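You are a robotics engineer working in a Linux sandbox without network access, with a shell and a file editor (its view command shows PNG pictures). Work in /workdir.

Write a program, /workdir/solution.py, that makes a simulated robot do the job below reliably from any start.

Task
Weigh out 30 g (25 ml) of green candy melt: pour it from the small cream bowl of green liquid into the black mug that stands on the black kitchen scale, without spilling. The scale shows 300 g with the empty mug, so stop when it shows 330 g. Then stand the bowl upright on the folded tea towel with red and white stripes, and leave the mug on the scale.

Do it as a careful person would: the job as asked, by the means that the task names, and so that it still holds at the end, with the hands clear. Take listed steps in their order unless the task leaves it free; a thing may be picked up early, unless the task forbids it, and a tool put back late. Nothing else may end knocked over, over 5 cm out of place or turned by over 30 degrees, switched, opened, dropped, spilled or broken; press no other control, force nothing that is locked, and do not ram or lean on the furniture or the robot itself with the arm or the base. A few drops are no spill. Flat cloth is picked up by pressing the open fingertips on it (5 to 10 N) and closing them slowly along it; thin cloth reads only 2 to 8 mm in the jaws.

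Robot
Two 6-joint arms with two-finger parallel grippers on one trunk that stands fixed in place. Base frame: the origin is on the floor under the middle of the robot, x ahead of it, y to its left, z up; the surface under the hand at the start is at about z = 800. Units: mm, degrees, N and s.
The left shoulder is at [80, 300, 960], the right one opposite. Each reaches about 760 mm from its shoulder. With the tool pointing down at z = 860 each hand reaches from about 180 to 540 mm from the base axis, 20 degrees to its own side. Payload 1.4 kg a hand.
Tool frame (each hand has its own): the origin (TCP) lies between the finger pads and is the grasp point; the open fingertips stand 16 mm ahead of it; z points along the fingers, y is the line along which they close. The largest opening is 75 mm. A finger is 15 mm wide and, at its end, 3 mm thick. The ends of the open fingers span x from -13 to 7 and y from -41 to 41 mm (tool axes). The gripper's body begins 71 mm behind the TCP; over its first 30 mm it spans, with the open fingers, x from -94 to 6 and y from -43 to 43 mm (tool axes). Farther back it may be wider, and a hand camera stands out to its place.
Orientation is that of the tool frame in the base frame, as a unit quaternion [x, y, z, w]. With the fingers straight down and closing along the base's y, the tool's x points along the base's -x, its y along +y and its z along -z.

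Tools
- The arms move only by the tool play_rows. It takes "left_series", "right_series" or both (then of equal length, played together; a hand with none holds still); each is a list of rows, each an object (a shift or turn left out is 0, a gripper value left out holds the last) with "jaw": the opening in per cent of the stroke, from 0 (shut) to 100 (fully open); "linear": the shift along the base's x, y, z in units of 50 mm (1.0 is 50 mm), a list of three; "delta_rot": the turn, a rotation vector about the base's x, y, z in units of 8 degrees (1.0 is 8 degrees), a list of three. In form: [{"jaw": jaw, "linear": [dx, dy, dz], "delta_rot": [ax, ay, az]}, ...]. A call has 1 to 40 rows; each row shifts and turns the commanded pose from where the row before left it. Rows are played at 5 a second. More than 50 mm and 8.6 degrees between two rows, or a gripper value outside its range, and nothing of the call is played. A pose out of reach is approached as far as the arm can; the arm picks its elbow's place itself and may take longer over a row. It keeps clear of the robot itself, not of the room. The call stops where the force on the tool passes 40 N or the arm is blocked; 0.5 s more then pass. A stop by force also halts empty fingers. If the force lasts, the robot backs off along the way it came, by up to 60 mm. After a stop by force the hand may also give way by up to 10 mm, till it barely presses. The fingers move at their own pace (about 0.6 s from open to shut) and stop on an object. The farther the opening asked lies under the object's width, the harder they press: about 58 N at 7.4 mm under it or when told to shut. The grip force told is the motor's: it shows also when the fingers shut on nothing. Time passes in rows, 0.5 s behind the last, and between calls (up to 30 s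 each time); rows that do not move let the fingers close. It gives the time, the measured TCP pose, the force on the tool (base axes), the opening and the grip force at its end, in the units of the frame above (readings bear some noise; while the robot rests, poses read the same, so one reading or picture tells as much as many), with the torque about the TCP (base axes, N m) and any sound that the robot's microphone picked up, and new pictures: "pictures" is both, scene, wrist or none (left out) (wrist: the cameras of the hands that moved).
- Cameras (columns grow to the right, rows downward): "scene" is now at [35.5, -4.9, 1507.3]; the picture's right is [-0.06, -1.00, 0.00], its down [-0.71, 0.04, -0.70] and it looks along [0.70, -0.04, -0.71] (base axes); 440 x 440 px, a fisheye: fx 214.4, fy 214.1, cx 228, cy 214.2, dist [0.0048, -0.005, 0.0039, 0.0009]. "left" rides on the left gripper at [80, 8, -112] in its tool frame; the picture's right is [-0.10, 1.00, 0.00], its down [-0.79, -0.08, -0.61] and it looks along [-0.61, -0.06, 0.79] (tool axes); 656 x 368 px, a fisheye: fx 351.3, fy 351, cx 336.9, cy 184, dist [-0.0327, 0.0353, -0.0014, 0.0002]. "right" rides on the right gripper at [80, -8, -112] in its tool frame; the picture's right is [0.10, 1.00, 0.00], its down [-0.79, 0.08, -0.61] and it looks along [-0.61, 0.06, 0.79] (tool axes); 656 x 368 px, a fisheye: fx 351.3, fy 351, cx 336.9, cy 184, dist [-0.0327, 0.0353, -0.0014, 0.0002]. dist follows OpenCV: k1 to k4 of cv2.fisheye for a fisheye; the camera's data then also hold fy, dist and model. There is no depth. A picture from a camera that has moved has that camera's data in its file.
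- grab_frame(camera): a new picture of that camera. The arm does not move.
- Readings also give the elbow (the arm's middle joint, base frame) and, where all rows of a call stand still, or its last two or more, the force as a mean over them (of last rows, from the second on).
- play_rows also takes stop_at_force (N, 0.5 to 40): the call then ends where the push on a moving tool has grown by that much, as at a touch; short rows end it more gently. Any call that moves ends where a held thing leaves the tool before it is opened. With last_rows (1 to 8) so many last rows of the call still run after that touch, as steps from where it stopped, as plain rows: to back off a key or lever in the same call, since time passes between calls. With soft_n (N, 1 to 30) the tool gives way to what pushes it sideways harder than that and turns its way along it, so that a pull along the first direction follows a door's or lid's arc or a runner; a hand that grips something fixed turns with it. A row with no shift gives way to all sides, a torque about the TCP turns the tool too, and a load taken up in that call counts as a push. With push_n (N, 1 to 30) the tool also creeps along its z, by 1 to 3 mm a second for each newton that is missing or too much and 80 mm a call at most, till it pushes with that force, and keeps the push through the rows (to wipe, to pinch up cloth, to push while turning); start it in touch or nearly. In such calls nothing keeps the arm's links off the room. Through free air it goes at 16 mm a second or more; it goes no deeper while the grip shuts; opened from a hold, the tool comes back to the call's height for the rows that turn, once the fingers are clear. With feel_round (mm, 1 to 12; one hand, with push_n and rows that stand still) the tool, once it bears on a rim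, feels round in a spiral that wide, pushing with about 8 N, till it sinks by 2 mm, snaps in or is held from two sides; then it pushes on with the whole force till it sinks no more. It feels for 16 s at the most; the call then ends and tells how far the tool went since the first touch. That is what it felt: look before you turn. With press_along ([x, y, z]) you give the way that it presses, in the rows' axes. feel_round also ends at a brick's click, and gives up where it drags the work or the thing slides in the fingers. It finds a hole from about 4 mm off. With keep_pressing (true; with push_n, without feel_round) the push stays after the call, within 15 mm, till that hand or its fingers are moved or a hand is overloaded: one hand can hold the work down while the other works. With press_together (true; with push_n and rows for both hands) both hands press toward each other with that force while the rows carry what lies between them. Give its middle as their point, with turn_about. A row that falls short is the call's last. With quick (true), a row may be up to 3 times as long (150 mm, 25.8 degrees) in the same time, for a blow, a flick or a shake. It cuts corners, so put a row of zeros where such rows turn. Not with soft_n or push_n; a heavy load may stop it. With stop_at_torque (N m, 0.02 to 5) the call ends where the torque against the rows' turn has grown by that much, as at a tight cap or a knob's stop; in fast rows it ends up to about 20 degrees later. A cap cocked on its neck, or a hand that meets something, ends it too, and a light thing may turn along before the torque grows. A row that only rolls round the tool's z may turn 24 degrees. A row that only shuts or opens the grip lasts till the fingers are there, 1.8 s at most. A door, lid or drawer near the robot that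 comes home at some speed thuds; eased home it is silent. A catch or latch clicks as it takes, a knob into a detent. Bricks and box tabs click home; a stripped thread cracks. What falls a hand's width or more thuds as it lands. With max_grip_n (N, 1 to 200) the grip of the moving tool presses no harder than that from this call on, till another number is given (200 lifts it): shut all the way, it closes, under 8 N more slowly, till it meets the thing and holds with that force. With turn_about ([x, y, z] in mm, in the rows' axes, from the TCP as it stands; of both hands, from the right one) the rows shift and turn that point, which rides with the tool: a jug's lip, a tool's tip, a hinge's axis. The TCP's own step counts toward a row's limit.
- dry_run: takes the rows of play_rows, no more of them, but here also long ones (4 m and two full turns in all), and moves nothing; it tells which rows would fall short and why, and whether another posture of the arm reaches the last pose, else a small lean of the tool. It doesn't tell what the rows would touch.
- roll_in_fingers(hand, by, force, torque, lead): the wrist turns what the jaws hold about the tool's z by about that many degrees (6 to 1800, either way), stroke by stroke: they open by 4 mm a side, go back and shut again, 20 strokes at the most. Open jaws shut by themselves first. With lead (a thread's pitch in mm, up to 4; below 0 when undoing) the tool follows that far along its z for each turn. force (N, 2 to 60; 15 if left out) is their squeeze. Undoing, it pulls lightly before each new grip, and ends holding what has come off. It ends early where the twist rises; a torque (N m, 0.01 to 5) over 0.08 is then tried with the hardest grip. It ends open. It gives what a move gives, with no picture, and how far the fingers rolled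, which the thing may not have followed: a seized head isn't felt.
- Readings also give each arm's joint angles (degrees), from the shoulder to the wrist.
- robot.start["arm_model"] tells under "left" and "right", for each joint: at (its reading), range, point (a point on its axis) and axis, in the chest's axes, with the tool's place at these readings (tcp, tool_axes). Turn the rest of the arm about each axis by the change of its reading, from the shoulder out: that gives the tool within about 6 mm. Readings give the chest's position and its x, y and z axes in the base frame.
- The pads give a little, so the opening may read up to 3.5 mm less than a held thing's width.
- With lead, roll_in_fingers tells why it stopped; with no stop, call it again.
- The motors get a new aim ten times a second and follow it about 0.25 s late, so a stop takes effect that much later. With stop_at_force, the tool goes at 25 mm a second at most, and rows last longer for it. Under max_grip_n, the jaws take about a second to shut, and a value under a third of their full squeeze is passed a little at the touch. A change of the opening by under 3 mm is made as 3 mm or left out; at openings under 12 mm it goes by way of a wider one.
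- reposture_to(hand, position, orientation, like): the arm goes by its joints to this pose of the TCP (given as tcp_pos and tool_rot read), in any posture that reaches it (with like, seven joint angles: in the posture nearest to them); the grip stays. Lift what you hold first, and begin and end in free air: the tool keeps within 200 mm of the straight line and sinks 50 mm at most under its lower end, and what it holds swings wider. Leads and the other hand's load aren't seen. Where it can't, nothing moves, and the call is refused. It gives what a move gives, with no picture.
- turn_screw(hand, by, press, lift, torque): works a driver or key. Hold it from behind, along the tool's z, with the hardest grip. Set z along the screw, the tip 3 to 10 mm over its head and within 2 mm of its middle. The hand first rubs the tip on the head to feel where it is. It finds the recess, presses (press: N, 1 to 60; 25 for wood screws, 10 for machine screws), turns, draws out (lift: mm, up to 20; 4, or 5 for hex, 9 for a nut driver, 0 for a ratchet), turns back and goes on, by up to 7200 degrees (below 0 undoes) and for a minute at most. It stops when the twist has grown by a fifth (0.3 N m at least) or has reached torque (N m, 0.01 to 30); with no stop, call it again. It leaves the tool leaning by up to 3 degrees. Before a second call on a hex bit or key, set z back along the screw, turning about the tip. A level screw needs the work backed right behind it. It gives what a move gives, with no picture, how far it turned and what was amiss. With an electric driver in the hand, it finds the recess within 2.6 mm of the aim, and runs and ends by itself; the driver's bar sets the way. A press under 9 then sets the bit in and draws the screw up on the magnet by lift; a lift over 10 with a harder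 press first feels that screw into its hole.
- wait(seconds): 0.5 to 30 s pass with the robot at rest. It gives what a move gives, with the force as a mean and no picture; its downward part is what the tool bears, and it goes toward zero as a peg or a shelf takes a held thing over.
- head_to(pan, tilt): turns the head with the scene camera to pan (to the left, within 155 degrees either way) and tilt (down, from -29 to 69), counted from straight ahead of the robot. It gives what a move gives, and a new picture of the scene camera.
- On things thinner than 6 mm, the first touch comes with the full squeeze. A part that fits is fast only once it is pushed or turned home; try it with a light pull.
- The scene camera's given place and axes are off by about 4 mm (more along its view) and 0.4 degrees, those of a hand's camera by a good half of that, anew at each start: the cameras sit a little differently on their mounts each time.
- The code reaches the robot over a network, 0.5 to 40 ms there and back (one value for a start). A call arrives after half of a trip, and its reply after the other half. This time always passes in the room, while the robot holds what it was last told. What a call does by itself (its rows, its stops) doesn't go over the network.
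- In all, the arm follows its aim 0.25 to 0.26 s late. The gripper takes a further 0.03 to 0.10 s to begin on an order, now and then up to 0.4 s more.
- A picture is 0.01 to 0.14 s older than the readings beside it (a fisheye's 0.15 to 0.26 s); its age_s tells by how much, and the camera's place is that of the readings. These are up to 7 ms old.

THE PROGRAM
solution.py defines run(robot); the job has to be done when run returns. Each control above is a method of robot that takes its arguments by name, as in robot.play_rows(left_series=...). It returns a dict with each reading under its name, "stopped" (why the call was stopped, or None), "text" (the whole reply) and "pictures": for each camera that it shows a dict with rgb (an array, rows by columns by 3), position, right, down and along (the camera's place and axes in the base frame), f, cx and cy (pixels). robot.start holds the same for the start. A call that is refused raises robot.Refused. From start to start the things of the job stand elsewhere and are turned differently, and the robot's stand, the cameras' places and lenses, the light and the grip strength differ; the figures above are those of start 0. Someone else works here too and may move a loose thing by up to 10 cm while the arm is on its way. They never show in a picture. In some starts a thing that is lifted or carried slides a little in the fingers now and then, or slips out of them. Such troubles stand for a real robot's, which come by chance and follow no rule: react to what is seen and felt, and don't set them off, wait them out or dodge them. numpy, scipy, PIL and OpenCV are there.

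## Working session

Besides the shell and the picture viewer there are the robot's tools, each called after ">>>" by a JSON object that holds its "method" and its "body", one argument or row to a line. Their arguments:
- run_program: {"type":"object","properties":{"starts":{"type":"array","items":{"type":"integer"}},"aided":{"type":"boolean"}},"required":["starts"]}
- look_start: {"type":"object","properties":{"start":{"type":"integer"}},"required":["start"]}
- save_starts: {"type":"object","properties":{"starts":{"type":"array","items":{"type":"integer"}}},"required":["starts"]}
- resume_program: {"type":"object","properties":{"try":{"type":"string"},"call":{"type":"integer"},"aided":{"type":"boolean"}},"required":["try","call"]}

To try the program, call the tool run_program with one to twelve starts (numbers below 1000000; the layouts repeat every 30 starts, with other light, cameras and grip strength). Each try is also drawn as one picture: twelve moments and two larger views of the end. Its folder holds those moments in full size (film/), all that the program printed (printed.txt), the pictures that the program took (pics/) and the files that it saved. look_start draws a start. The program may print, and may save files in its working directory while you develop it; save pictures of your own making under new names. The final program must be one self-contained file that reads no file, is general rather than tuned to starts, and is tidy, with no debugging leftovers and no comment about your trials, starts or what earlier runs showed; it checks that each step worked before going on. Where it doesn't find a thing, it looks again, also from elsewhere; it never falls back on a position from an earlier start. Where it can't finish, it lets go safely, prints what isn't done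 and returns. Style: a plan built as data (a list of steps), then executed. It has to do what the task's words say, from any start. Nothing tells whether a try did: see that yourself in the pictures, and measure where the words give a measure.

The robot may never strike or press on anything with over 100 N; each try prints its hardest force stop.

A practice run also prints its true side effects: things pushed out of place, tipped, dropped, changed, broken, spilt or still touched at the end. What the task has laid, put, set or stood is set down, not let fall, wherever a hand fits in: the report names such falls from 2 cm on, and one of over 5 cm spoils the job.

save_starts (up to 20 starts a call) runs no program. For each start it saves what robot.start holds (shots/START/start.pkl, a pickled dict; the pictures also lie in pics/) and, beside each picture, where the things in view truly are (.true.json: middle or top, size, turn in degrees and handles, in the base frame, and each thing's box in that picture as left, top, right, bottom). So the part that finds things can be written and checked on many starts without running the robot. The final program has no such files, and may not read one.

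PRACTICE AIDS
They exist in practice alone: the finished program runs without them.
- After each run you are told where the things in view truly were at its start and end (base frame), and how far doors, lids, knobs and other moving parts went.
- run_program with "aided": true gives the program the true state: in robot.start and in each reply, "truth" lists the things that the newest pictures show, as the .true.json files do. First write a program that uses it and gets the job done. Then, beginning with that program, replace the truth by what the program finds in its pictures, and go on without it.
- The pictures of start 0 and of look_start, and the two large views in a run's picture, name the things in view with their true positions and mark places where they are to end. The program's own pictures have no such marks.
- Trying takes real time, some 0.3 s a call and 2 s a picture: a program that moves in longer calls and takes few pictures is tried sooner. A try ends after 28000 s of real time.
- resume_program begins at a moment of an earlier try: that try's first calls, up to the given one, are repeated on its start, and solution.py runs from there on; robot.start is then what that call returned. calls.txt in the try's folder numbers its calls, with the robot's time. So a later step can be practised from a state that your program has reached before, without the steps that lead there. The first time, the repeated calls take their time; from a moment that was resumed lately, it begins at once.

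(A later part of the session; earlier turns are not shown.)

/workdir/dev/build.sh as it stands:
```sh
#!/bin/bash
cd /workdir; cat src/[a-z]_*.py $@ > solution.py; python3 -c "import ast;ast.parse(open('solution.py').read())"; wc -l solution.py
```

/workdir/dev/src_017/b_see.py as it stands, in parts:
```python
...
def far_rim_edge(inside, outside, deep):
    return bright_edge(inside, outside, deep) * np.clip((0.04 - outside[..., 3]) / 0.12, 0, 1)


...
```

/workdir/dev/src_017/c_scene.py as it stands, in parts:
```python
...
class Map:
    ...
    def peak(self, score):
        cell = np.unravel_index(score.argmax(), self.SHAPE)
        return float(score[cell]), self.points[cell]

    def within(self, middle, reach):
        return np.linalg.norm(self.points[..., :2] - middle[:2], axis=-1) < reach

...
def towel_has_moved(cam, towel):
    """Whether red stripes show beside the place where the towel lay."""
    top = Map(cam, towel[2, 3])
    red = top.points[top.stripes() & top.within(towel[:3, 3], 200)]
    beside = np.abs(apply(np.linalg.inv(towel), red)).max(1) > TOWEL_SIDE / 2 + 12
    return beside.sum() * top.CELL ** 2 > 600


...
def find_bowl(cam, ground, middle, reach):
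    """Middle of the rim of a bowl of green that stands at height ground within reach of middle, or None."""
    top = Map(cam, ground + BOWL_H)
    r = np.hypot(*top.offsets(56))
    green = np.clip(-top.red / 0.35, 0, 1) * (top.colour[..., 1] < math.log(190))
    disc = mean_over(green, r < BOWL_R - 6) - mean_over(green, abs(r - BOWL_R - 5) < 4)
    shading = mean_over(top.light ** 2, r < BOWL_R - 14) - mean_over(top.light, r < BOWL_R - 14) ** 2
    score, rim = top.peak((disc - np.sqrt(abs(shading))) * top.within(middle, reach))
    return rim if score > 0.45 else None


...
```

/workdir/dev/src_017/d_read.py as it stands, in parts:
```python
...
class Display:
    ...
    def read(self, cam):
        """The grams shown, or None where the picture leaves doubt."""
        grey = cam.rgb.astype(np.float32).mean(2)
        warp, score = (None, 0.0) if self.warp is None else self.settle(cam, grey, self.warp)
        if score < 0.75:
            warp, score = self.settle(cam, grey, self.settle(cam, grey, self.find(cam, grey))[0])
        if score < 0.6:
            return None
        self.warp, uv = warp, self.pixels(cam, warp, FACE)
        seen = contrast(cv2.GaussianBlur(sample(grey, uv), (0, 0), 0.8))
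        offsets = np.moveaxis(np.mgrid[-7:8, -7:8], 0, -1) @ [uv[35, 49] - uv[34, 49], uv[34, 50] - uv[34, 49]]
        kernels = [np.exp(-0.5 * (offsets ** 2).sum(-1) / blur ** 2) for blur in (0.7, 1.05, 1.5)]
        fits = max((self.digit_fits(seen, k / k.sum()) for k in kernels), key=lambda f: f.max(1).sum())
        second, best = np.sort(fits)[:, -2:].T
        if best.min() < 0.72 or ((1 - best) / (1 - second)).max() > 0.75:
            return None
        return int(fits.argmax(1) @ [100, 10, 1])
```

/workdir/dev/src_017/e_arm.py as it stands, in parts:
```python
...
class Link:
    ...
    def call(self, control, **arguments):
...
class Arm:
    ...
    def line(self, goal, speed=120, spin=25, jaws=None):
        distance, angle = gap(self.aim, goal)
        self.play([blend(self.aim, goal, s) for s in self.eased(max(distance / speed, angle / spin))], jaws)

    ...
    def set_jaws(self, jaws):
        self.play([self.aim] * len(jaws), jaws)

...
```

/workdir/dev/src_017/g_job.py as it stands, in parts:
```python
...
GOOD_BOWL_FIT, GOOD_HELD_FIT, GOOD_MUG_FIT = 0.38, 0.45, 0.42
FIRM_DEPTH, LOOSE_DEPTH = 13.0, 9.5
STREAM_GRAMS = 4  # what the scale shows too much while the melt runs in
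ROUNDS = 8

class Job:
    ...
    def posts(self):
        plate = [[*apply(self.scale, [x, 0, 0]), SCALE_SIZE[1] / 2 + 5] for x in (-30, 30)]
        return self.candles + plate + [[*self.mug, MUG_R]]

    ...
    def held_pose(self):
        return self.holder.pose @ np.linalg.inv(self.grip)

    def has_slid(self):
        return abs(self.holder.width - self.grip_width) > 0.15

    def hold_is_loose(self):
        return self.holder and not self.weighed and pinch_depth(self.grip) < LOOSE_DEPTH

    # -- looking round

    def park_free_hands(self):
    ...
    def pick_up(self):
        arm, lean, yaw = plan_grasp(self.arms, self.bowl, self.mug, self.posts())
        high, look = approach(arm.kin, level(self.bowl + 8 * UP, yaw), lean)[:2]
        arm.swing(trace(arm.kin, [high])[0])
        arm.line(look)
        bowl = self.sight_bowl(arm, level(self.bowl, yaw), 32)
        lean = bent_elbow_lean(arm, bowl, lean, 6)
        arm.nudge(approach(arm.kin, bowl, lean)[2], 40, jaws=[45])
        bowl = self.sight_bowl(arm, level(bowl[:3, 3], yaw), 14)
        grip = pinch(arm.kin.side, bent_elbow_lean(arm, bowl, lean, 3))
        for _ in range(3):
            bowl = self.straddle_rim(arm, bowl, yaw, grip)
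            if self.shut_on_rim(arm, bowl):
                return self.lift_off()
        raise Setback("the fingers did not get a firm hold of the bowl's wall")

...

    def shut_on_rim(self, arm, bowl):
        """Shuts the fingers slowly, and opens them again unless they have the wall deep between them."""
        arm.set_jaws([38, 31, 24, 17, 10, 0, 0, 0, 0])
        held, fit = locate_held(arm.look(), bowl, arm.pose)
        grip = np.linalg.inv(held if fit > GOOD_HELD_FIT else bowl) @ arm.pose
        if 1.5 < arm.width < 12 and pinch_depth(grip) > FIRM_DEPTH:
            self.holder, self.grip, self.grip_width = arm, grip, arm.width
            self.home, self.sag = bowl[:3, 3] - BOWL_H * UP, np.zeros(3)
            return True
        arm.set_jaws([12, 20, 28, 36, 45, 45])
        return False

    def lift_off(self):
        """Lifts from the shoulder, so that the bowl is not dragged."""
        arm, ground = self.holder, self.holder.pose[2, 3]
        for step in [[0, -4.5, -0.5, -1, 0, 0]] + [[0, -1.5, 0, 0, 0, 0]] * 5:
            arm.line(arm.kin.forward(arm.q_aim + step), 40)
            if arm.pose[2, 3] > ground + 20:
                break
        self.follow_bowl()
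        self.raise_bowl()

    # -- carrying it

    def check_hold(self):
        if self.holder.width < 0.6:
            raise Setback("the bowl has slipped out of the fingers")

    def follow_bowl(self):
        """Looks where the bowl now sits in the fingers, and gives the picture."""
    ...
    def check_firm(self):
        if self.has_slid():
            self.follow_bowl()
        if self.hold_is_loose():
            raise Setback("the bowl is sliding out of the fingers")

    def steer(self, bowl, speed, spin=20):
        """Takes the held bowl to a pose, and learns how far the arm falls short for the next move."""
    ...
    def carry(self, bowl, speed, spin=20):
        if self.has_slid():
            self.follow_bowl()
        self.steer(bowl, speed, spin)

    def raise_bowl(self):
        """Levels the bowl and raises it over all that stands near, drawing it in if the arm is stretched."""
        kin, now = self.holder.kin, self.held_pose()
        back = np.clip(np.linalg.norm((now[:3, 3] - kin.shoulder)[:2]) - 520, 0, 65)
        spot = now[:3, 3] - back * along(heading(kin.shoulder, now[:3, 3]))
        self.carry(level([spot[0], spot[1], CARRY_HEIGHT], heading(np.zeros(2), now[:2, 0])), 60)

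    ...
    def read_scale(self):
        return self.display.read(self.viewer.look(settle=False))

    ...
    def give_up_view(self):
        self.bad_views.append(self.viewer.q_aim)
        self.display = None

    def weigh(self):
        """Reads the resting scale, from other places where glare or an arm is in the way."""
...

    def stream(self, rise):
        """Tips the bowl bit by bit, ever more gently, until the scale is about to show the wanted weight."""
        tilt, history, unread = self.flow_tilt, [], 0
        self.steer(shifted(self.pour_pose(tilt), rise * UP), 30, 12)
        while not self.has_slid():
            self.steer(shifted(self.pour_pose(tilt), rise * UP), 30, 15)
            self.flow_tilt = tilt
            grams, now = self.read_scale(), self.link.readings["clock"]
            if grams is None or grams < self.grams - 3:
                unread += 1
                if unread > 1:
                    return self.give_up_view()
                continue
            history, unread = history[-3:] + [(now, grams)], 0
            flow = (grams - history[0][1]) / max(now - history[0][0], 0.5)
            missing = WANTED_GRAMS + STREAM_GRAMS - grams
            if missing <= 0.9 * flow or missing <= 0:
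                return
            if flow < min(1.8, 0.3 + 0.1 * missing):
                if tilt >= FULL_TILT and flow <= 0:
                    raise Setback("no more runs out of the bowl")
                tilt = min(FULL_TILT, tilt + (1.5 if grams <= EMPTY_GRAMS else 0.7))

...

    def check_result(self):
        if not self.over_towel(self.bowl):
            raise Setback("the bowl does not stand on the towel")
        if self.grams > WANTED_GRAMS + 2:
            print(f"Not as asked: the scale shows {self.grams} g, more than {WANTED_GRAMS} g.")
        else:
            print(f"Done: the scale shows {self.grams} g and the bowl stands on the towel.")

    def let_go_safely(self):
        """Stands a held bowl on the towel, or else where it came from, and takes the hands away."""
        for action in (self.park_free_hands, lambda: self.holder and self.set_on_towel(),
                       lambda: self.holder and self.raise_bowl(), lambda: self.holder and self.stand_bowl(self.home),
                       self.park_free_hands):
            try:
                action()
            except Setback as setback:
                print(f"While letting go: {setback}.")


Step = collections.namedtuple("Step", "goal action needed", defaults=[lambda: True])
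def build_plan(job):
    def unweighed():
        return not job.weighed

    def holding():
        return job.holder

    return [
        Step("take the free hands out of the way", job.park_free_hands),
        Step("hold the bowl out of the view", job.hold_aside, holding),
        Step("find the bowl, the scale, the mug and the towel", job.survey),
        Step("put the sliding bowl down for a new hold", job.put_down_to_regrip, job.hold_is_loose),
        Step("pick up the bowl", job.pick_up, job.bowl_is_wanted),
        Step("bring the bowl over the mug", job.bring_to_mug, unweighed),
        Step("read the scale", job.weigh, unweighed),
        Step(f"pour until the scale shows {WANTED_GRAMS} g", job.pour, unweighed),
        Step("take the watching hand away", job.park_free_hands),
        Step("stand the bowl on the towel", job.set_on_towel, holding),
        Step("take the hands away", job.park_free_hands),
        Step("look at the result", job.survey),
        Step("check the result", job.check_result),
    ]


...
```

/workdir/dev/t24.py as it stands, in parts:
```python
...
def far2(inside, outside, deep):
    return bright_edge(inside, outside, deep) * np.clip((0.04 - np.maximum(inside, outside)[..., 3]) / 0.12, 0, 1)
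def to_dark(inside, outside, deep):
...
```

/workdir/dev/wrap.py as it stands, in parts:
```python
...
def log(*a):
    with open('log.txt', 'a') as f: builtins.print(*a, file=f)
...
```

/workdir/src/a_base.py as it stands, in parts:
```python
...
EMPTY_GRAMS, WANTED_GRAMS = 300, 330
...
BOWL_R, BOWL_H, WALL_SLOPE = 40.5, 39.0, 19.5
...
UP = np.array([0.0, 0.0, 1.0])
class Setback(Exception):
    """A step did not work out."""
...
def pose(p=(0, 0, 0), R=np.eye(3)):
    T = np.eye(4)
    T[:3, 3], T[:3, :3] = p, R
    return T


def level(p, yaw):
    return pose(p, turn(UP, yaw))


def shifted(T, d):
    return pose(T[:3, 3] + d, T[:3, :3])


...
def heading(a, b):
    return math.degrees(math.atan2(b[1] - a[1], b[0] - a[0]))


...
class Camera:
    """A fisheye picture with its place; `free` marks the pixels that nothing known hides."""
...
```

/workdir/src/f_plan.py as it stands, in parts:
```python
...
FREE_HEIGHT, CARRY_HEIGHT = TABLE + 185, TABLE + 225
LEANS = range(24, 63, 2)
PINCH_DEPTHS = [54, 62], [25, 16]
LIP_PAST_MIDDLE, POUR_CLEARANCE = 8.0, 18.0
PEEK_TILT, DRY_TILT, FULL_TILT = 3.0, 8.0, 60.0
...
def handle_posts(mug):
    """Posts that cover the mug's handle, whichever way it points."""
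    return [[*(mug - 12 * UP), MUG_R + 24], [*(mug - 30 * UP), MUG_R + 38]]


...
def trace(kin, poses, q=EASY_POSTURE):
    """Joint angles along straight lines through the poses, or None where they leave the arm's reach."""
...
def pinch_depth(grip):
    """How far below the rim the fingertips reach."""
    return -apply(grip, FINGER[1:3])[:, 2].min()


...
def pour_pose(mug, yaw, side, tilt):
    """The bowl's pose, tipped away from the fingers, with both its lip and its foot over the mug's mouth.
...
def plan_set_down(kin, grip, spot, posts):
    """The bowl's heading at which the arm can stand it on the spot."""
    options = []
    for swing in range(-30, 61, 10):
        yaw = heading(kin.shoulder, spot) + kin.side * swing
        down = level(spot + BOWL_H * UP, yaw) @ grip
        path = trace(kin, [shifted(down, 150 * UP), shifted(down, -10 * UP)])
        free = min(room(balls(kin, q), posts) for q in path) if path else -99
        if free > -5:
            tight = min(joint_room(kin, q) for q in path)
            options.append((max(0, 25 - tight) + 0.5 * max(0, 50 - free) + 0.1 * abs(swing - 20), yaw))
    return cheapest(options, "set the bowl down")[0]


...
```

```bash
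cd /workdir; python3 - <<'E'
def sub(p,a,b):
    s=open(p).read(); assert s.count(a)==1,(p,a,s.count(a)); open(p,'w').write(s.replace(a,b))
sub('src/b_see.py',"np.clip((0.04 - outside[..., 3]) / 0.12, 0, 1)","np.clip((0.04 - np.maximum(inside, outside)[..., 3]) / 0.12, 0, 1)")
sub('src/c_scene.py',"""    green = np.clip(-top.red / 0.35, 0, 1) * (top.colour[..., 1] < math.log(190))
""","""    yellow = top.colour[..., 1] > np.maximum(math.log(150), top.colour[..., 2] + 0.9)
    green = np.clip(-top.red / 0.35, 0, 1) * ~yellow
""")
sub('src/c_scene.py',"""    score, rim = top.peak((disc - np.sqrt(abs(shading))) * top.within(middle, reach))
    return rim if score > 0.45 else None""","""    score, rim = top.peak((disc - np.minimum(np.sqrt(abs(shading)), 0.15)) * top.within(middle, reach))
    return rim if score > 0.52 else None""")
sub('src/d_read.py',"""        if best.min() < 0.72 or ((1 - best) / (1 - second)).max() > 0.75:
            return None
        return int(fits.argmax(1) @ [100, 10, 1])""","""        digits, sure = fits.argmax(1), (best > 0.72) & (1 - best < 0.75 * (1 - second))
        if not sure[0]:
            digits[0] = EMPTY_GRAMS // 100
        return int(digits @ [100, 10, 1]) if sure[1:].all() else None""")
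sub('src/f_plan.py',"PINCH_DEPTHS = [54, 62], [25, 16]","PINCH_DEPTHS = [54, 62], [25, 18]  # less deep at a great lean, where the camera nears the table")
g='src/g_job.py'
sub(g,"""FIRM_DEPTH, LOOSE_DEPTH = 13.0, 9.5
STREAM_GRAMS = 4  # what the scale shows too much while the melt runs in
ROUNDS = 8""","""LOOSE_DEPTH = 10.0
ROUNDS, PORTIONS = 8, 14""")
sub(g,"""    def hold_is_loose(self):
        return self.holder and not self.weighed and pinch_depth(self.grip) < LOOSE_DEPTH

""","")
sub(g,"""            if self.shut_on_rim(arm, bowl):
                return self.lift_off()""","""            if self.shut_on_rim(arm, bowl, pinch_depth(grip) - 5):
                self.home = level(bowl[:3, 3], yaw)
                return self.lift_off()""")
sub(g,"def shut_on_rim(self, arm, bowl):","def shut_on_rim(self, arm, bowl, least_depth):")
sub(g,"""pinch_depth(grip) > FIRM_DEPTH:
            self.holder, self.grip, self.grip_width = arm, grip, arm.width
            self.home, self.sag = bowl[:3, 3] - BOWL_H * UP, np.zeros(3)
""","""pinch_depth(grip) > least_depth:
            self.holder, self.grip, self.grip_width, self.sag = arm, grip, arm.width, np.zeros(3)
""")
sub(g,"""        self.follow_bowl()
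        self.raise_bowl()

""","""        self.follow_bowl()
        self.check_firm()
        self.raise_bowl()

""")
sub(g,"""        if self.has_slid():
            self.follow_bowl()
        if self.hold_is_loose():
            raise Setback("the bowl is sliding out of the fingers")
""","""        \"\"\"Puts the bowl down for a new hold if it has slid to the fingertips.\"\"\"
        if self.has_slid():
            self.follow_bowl()
        if pinch_depth(self.grip) > LOOSE_DEPTH:
            return
        if np.linalg.norm((self.held_pose() - self.home)[:2, 3]) < 100:
            self.stand_bowl(self.home)
        else:
            self.park_free_hands()
            self.raise_bowl()
            self.set_on_towel()
        self.flow_tilt = max(DRY_TILT, self.flow_tilt - 8)
        raise Setback("the bowl slid in the fingers and was put down for a new hold")
""")
s=open(g).read()
a=s.index("    def stream(self, rise):"); b=s.index("    def check_result(self):")
s=s[:a]+'''    def stream(self, goal):
        """Tips the bowl bit by bit, ever more gently, until the scale is about to show the goal.

        While the melt runs in, the display can jump either way. Only its rises count, so the portion errs low.
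        """
        tilt, shown, counted, history, unread = self.flow_tilt, self.grams, self.grams, [], 0
        self.steer(self.pour_pose(tilt), 30, 12)
        while not self.has_slid():
            self.steer(self.pour_pose(tilt), 30, 15)
            self.flow_tilt = tilt
            grams, now = self.read_scale(), self.link.readings["clock"]
            if grams is None:
                unread += 1
                if unread > 1:
                    return self.give_up_view()
                continue
            counted += grams - shown if grams >= shown else 1
            shown, history, unread = grams, history[-3:] + [(now, counted)], 0
            flow = (counted - history[0][1]) / max(now - history[0][0], 0.5)
            missing = goal - counted
            if missing <= 0.9 * flow:
                return
            if flow < min(1.8, 0.2 + 0.1 * missing):
                if tilt >= FULL_TILT and flow == 0:
                    raise Setback("no more runs out of the bowl")
                tilt = min(FULL_TILT, tilt + (1.5 if counted <= EMPTY_GRAMS else 0.7 if missing > 4 else 0.5))

    def stop_stream(self):
        self.steer(shifted(self.pour_pose(max(0, self.flow_tilt - 16)), 6 * UP), 60, 25)
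        self.flow_tilt = max(DRY_TILT, self.flow_tilt - 1.5)
        self.link.call("wait", seconds=3.0)

    def pour(self):
        """Pours most of the melt, then tops up; after each portion it reads the resting scale."""
        for _ in range(PORTIONS):
            if self.grams >= WANTED_GRAMS:
                break
            self.check_firm()
            try:
                self.stream(WANTED_GRAMS - (4 if WANTED_GRAMS - self.grams > 15 else 0))
            finally:
                self.stop_stream()
            self.weigh()
        self.carry(shifted(self.pour_pose(0), 25 * UP), 40, 12)
        self.weigh()
        if self.grams < WANTED_GRAMS - 1:
            raise Setback(f"the scale shows only {self.grams} g")
        self.weighed = True

    # -- setting it down

    def check_towel(self):
        if towel_has_moved(Camera(self.link.call("grab_frame", camera="scene")["pictures"]["scene"]), self.towel):
            raise Setback("the towel does not lie where it was seen")

    def hover_over(self, place):
        self.carry(shifted(place, (max(self.held_pose()[2, 3], FREE_HEIGHT + 10) - place[2, 3]) * UP), 80)
        self.carry(shifted(place, 60 * UP), 60)

    def stand_bowl(self, place):
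        """Lowers the bowl to its place until the arm no longer follows, and lets go."""
        arm, free_lag = self.holder, math.inf
        self.carry(shifted(place, 30 * UP), 40)
        for _ in range(16):
            arm.line(shifted(arm.aim, -4 * UP), 15)
            self.check_hold()
            lag = arm.pose[2, 3] - arm.aim[2, 3]
            free_lag = min(free_lag, lag)
            if lag > free_lag + 7 and self.held_pose()[2, 3] < place[2, 3] + 22:
                break
        else:
            raise Setback("the bowl does not touch down")
        arm.set_jaws([12, 20, 28, 36, 45, 45])
        self.holder = None
        arm.line(shifted(arm.aim, 50 * UP), 40)

    def set_on_towel(self):
        self.check_towel()
        self.follow_bowl()
        place = plan_set_down(self.holder.kin, self.grip, self.towel[:3, 3], self.posts() + handle_posts(self.mug))
        self.hover_over(place)
        self.check_towel()
        self.stand_bowl(place)

    def put_back(self):
        self.raise_bowl()
        self.hover_over(self.home)
        self.stand_bowl(self.home)

'''+s[b:]
open(g,'w').write(s)
sub(g,"""        for action in (self.park_free_hands, lambda: self.holder and self.set_on_towel(),
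                       lambda: self.holder and self.raise_bowl(), lambda: self.holder and self.stand_bowl(self.home),
                       self.park_free_hands):""","""        for action in (self.park_free_hands, lambda: self.holder and self.set_on_towel(),
                       lambda: self.holder and self.put_back(), self.park_free_hands):""")
sub(g,"""        Step("put the sliding bowl down for a new hold", job.put_down_to_regrip, job.hold_is_loose),
""","")
f='src/f_plan.py'
sub(f,'''"""The bowl's heading at which the arm can stand it on the spot."""''','''"""The bowl's pose on the spot, turned so that the arm can stand it there."""''')
sub(f,"""        yaw = heading(kin.shoulder, spot) + kin.side * swing
        down = level(spot + BOWL_H * UP, yaw) @ grip
        path = trace(kin, [shifted(down, 150 * UP), shifted(down, -10 * UP)])""","""        place = level(spot + BOWL_H * UP, heading(kin.shoulder, spot) + kin.side * swing)
        path = trace(kin, [shifted(place @ grip, rise * UP) for rise in (150, -10)])""")
sub(f,"0.1 * abs(swing - 20), yaw))","0.1 * abs(swing - 20), place))")
E
cat dev/t11.py
```

```text
exec(open('/workdir/dev/u2.py').read())
import time
for s in map(int,sys.argv[1:]):
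    st=shot(s); j=Job(Fake(st)); bowl,mug,towel=world(s); j.mug=mug; j.scale=pose(mug+[-18,-1,-95]); j.candles=[[mug[0]+295,mug[1]-39,950,38],[mug[0]+456,mug[1]+264,988,38]]
    t0=time.time(); posts=j.posts()
    try:
        arm,lean,yaw=plan_grasp(j.arms,bowl,mug,posts); posts=posts+handle_posts(mug); t1=time.time(); kin=arm.kin
        grip=pinch(kin.side,lean); py=cheapest(pour_headings(kin,grip,mug),'tip')[0]; peek=plan_peek(arm,grip,mug,py)
        cam=arm.camera_at(peek@grip); cam.hide_behind(apply(peek,BOWL_HULL)); vis=sample(cam.free,cam.project(mug+circle(39))).mean()
        back=np.clip(np.linalg.norm((bowl-kin.shoulder)[:2])-520,0,65); up=level([*(bowl-back*along(heading(kin.shoulder,bowl)))[:2],CARRY_HEIGHT],yaw)
        sy=plan_set_down(kin,grip,towel,posts)
        way=([B@grip for B in (level(bowl+40*UP,yaw),shifted(up,8*UP),level(peek[:3,3]+45*UP,py),peek,pour_pose(mug,py,kin.side,0),shifted(pour_pose(mug,py,kin.side,0),25*UP),level([*towel[:2],995],sy))]); path=trace(kin,way)
        if not path: print('   seg',[i for i in range(len(way)-1) if not trace(kin,way[i:i+2])],[i for i in range(len(way)) if not trace(kin,way[i:i+1])])
        v=[a for a in j.arms if a is not arm][0]; v.q_aim=v.kin.inverse(pose([300,400*v.kin.side,1000],pointing_down(15*v.kin.side,15)),EASY_POSTURE)[0]
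        tipping=[pour_pose(mug,py,kin.side,t) for t in (0,25,50)]; q0=trace(kin,[tipping[0]@grip])[0]
        others=np.vstack([balls(kin,kin.inverse(B@grip,q0)[0]) for B in tipping]+[[*apply(B,-10*UP),43] for B in tipping])
        disp=mug+[-104,-1,-95]; t2=time.time(); q=plan_view(v,disp,others,posts,[]); c=v.camera_at(v.kin.forward(q)).p-disp
        asd=[plan_aside(kin,grip,B)[:2,3].round() for B in (up,level([*peek[:2,3],CARRY_HEIGHT],py),level([*towel[:2],CARRY_HEIGHT],sy))]
        qp=kin.inverse(pose([300,400*kin.side,1000],pointing_down(15*kin.side,15)),EASY_POSTURE)[0]; qh=trace(kin,[approach(kin,level(bowl+8*UP,yaw),lean)[0]])[0]
        px=[arm.camera_at(T).project(bowl-15*UP)[1].round() for T in approach(kin,level(bowl+8*UP,yaw),lean)[1:2]]; q4=trace(kin,[level(bowl,yaw)@grip]); q4=q4 and q4[0][2].round()
        a2,l2,y2=plan_grasp(j.arms,towel+39*UP,mug,j.posts()); p2=trace(a2.kin,approach(a2.kin,level(towel+39*UP,y2),l2))
        print(s,'px',px[0],'q4',q4,'regrip',a2.hand,l2,'%.0f %.0f'%(y2-heading(a2.kin.shoulder,towel),max(q[2] for q in p2)),'|',arm.hand,lean,'sw %.0f pour %.0f set %.0f'%(yaw-heading(kin.shoulder,bowl),py-heading(kin.shoulder,mug),sy-heading(kin.shoulder,towel)),'vis %.2f'%vis,'path',path and '%.0f'%min(room(balls(kin,q),posts) for q in path),
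              'swing %.0f'%min(room(balls(kin,q),posts) for q in np.linspace(qp,qh,12)),'set %.0f'%room(balls(kin,trace(kin,[level(towel+39*UP,sy)@grip])[0]),posts),'view %.0f %.0f'%(np.linalg.norm(c),np.degrees(np.arcsin(unit(c)[2]))),q.round().astype(int),'t %.1f %.1f'%(t1-t0,time.time()-t2))
    except Setback as e: print(s,'FAIL',e)
```

```bash
cd /workdir; python3 - <<'E'
def sub(p,a,b):
    s=open(p).read(); assert s.count(a)==1,(p,a,s.count(a)); open(p,'w').write(s.replace(a,b))
g='src/g_job.py'
sub(g,'''    def stand_bowl(self, place):
        """Lowers the bowl to its place until the arm no longer follows, and lets go."""''','''    def stand_bowl(self, place, doubt):
        """Lowers the bowl until the arm no longer follows, within doubt of the place's height, and lets go."""''')
sub(g,"place[2, 3] + 22:","place[2, 3] + doubt:")
sub(g,"self.stand_bowl(place)","self.stand_bowl(place, 22)")
sub(g,"""            self.stand_bowl(self.home)
        else""","""            self.stand_bowl(self.home, 10)
        else""")
sub(g,"self.stand_bowl(self.home)\n","self.stand_bowl(self.home, 10)\n")
sub('dev/t11.py',"sy=plan_set_down(kin,grip,towel,posts)","sy=heading(np.zeros(2),plan_set_down(kin,grip,towel,posts)[:2,0])")
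sub('dev/wrap.py',"def stream(self, rise):","def stream(self, rise):\n    log('stream to', rise)")
E
export OMP_NUM_THREADS=1 OPENBLAS_NUM_THREADS=1; (python3 dev/t11.py $(seq 0 14) > /tmp/a.txt &  python3 dev/t11.py $(seq 15 29) > /tmp/b.txt; wait); cat /tmp/a.txt /tmp/b.txt; dev/build.sh dev/wrap.py
cat > dev/pour.sh <<'E'
for d in "$@"; do echo "== $d"; grep -E -- '->|stream to' $d/log.txt | awk '{ if ($1=="stream") {printf "\n  "; last=""} else if ($3=="carry") {split($5,a,"/"); if ($NF!="300") {if (a[1]!=last) printf "(%s)", a[1]; printf "%s ", $NF}; last=a[1]} else printf "[%s] ", $NF }' ; echo; done
E
chmod +x dev/pour.sh
```

```text
0 px 110.0 q4 39.0 regrip right 38 -30 117 | left 56 sw 30 pour 10 set 0 vis 1.00 path 45 swing 192 set 156 view 260 75 [-11  -5 134  55  55  78] t 1.3 4.8
1 px 101.0 q4 42.0 regrip right 38 -30 104 | left 48 sw 30 pour 10 set 10 vis 1.00 path 43 swing 207 set 207 view 260 75 [-11  -4 134  54  55  77] t 1.6 5.0
2 px 99.0 q4 64.0 regrip right 38 -30 132 | right 38 sw -30 pour -10 set -20 vis 1.00 path 43 swing 94 set 109 view 260 55 [55 31 93 24 63 87] t 3.1 4.7
3 px 95.0 q4 40.0 regrip right 38 -30 115 | right 46 sw -40 pour -10 set -20 vis 1.00 path 43 swing 110 set 103 view 260 55 [ 51  21 110  14  69  96] t 2.2 4.8
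4 px 108.0 q4 37.0 regrip left 38 30 151 | left 54 sw 30 pour 10 set -10 vis 1.00 path 43 swing 174 set 172 view 230 65 [ 60  -4 137  20 110 -89] t 1.1 5.1
5 px 117.0 q4 42.0 regrip right 38 -30 123 | left 56 sw 20 pour 10 set 20 vis 1.00 path 45 swing 153 set 163 view 260 75 [-20  -4 132  50  54  85] t 2.5 4.9
6 px 94.0 q4 39.0 regrip right 38 -30 142 | right 42 sw -40 pour -10 set -50 vis 1.00 path 43 swing 105 set 59 view 260 55 [ 55  28  99  16  71 100] t 1.5 4.4
7 px 110.0 q4 37.0 regrip left 38 30 143 | left 56 sw 30 pour 10 set 0 vis 1.00 path 45 swing 169 set 259 view 230 65 [ 61  -4 137  21 110 -89] t 0.9 3.8
8 px 95.0 q4 70.0 regrip right 38 -30 103 | right 38 sw -30 pour -10 set -20 vis 1.00 path 36 swing 67 set 123 view 260 55 [46 28 99 20 66 92] t 3.2 4.5
9 px 89.0 q4 69.0 regrip right 38 -30 141 | right 38 sw -40 pour -10 set -60 vis 1.00 path 39 swing 96 set 55 view 260 55 [55 31 95 23 63 87] t 2.6 4.6
10 px 90.0 q4 57.0 regrip right 38 -30 137 | right 38 sw -40 pour -10 set -20 vis 1.00 path 43 swing 84 set 96 view 260 55 [ 60  24 107  12  74 104] t 2.4 4.7
11 px 101.0 q4 41.0 regrip right 38 -30 127 | left 44 sw 30 pour 10 set 10 vis 1.00 path 43 swing 211 set 132 view 260 75 [-11  -5 133  55  55  77] t 2.3 5.2
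12 px 111.0 q4 38.0 regrip right 38 -30 105 | left 62 sw 30 pour 10 set -10 vis 1.00 path 50 swing 166 set 143 view 230 65 [  3  -6 147  17  55  96] t 0.8 5.0
13 px 104.0 q4 39.0 regrip right 38 -30 75 | left 46 sw 30 pour 10 set 20 vis 1.00 path 43 swing 148 set 231 view 230 65 [ 51   1 132  22 112 -84] t 2.0 5.0
14 px 99.0 q4 43.0 regrip right 38 -30 94 | left 40 sw 30 pour 10 set 10 vis 1.00 path 43 swing 217 set 263 view 260 65 [-16  -3 135  52  50  54] t 2.3 5.1
15 px 101.0 q4 47.0 regrip right 38 -30 128 | left 42 sw 30 pour 10 set 10 vis 1.00 path 43 swing 175 set 185 view 260 75 [-29  -8 137  66  57  56] t 3.1 4.9
16 px 90.0 q4 40.0 regrip right 38 -30 112 | left 40 sw 40 pour 10 set 20 vis 1.00 path 43 swing 190 set 123 view 230 65 [ 54 -14 146  19 107 -95] t 1.6 5.0
17 px 94.0 q4 75.0 regrip right 38 -30 126 | right 38 sw -30 pour -10 set -20 vis 1.00 path 43 swing 92 set 124 view 260 55 [ 60  24 107  12  74 104] t 3.6 4.6
18 px 86.0 q4 59.0 regrip right 38 -30 105 | right 38 sw -40 pour -10 set -20 vis 1.00 path 31 swing 85 set 105 view 260 55 [56 28 89 32 88 96] t 2.0 4.8
19 px 90.0 q4 70.0 regrip right 38 -30 102 | right 38 sw -40 pour -10 set -20 vis 1.00 path 27 swing 72 set 129 view 260 55 [46 28 99 20 66 92] t 2.5 5.1
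20 px 106.0 q4 41.0 regrip right 38 -30 101 | right 56 sw -40 pour -10 set -40 vis 1.00 path 28 swing 80 set 58 view 230 65 [  63   29   96   25  104 -100] t 1.1 4.4
21 px 105.0 q4 39.0 regrip right 38 -30 96 | left 46 sw 30 pour 10 set -10 vis 1.00 path 43 swing 165 set 253 view 260 75 [-11  -5 133  55  55  77] t 2.5 4.6
22 px 97.0 q4 55.0 regrip right 38 -30 106 | left 40 sw 30 pour 10 set 20 vis 1.00 path 43 swing 164 set 209 view 260 65 [-16  -3 135  52  50  54] t 3.3 4.9
23 px 91.0 q4 39.0 regrip left 38 30 147 | left 44 sw 40 pour 10 set 20 vis 1.00 path 43 swing 172 set 171 view 230 65 [ 60  -4 137  20 109 -89] t 1.4 4.8
24 px 94.0 q4 41.0 regrip right 38 -30 110 | left 44 sw 40 pour 10 set 0 vis 1.00 path 43 swing 170 set 163 view 260 65 [ -8  -5 143  40  45  81] t 1.7 5.1
25 px 100.0 q4 43.0 regrip right 38 -30 125 | right 48 sw -40 pour -10 set -20 vis 1.00 path 43 swing 95 set 95 view 260 55 [ 51  21 110  14  69  96] t 1.6 4.8
26 px 96.0 q4 61.0 regrip right 38 -30 111 | right 38 sw -30 pour -10 set -20 vis 1.00 path 43 swing 90 set 114 view 260 55 [ 45  14 118  14  66  91] t 3.8 4.6
27 px 100.0 q4 52.0 regrip right 38 -30 110 | left 40 sw 30 pour 10 set 20 vis 1.00 path 43 swing 229 set 191 view 260 65 [-15  -3 136  52  50  54] t 2.7 5.3
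28 px 105.0 q4 41.0 regrip right 38 -30 108 | right 48 sw -30 pour -10 set -20 vis 1.00 path 43 swing 91 set 135 view 260 55 [50 35 88 22 68 96] t 1.7 4.4
29 px 101.0 q4 58.0 regrip right 38 -30 125 | left 40 sw 30 pour 10 set 20 vis 1.00 path 43 swing 236 set 128 view 260 65 [ -7  -7 133  51  57  50] t 2.6 5.1
1421 solution.py
```

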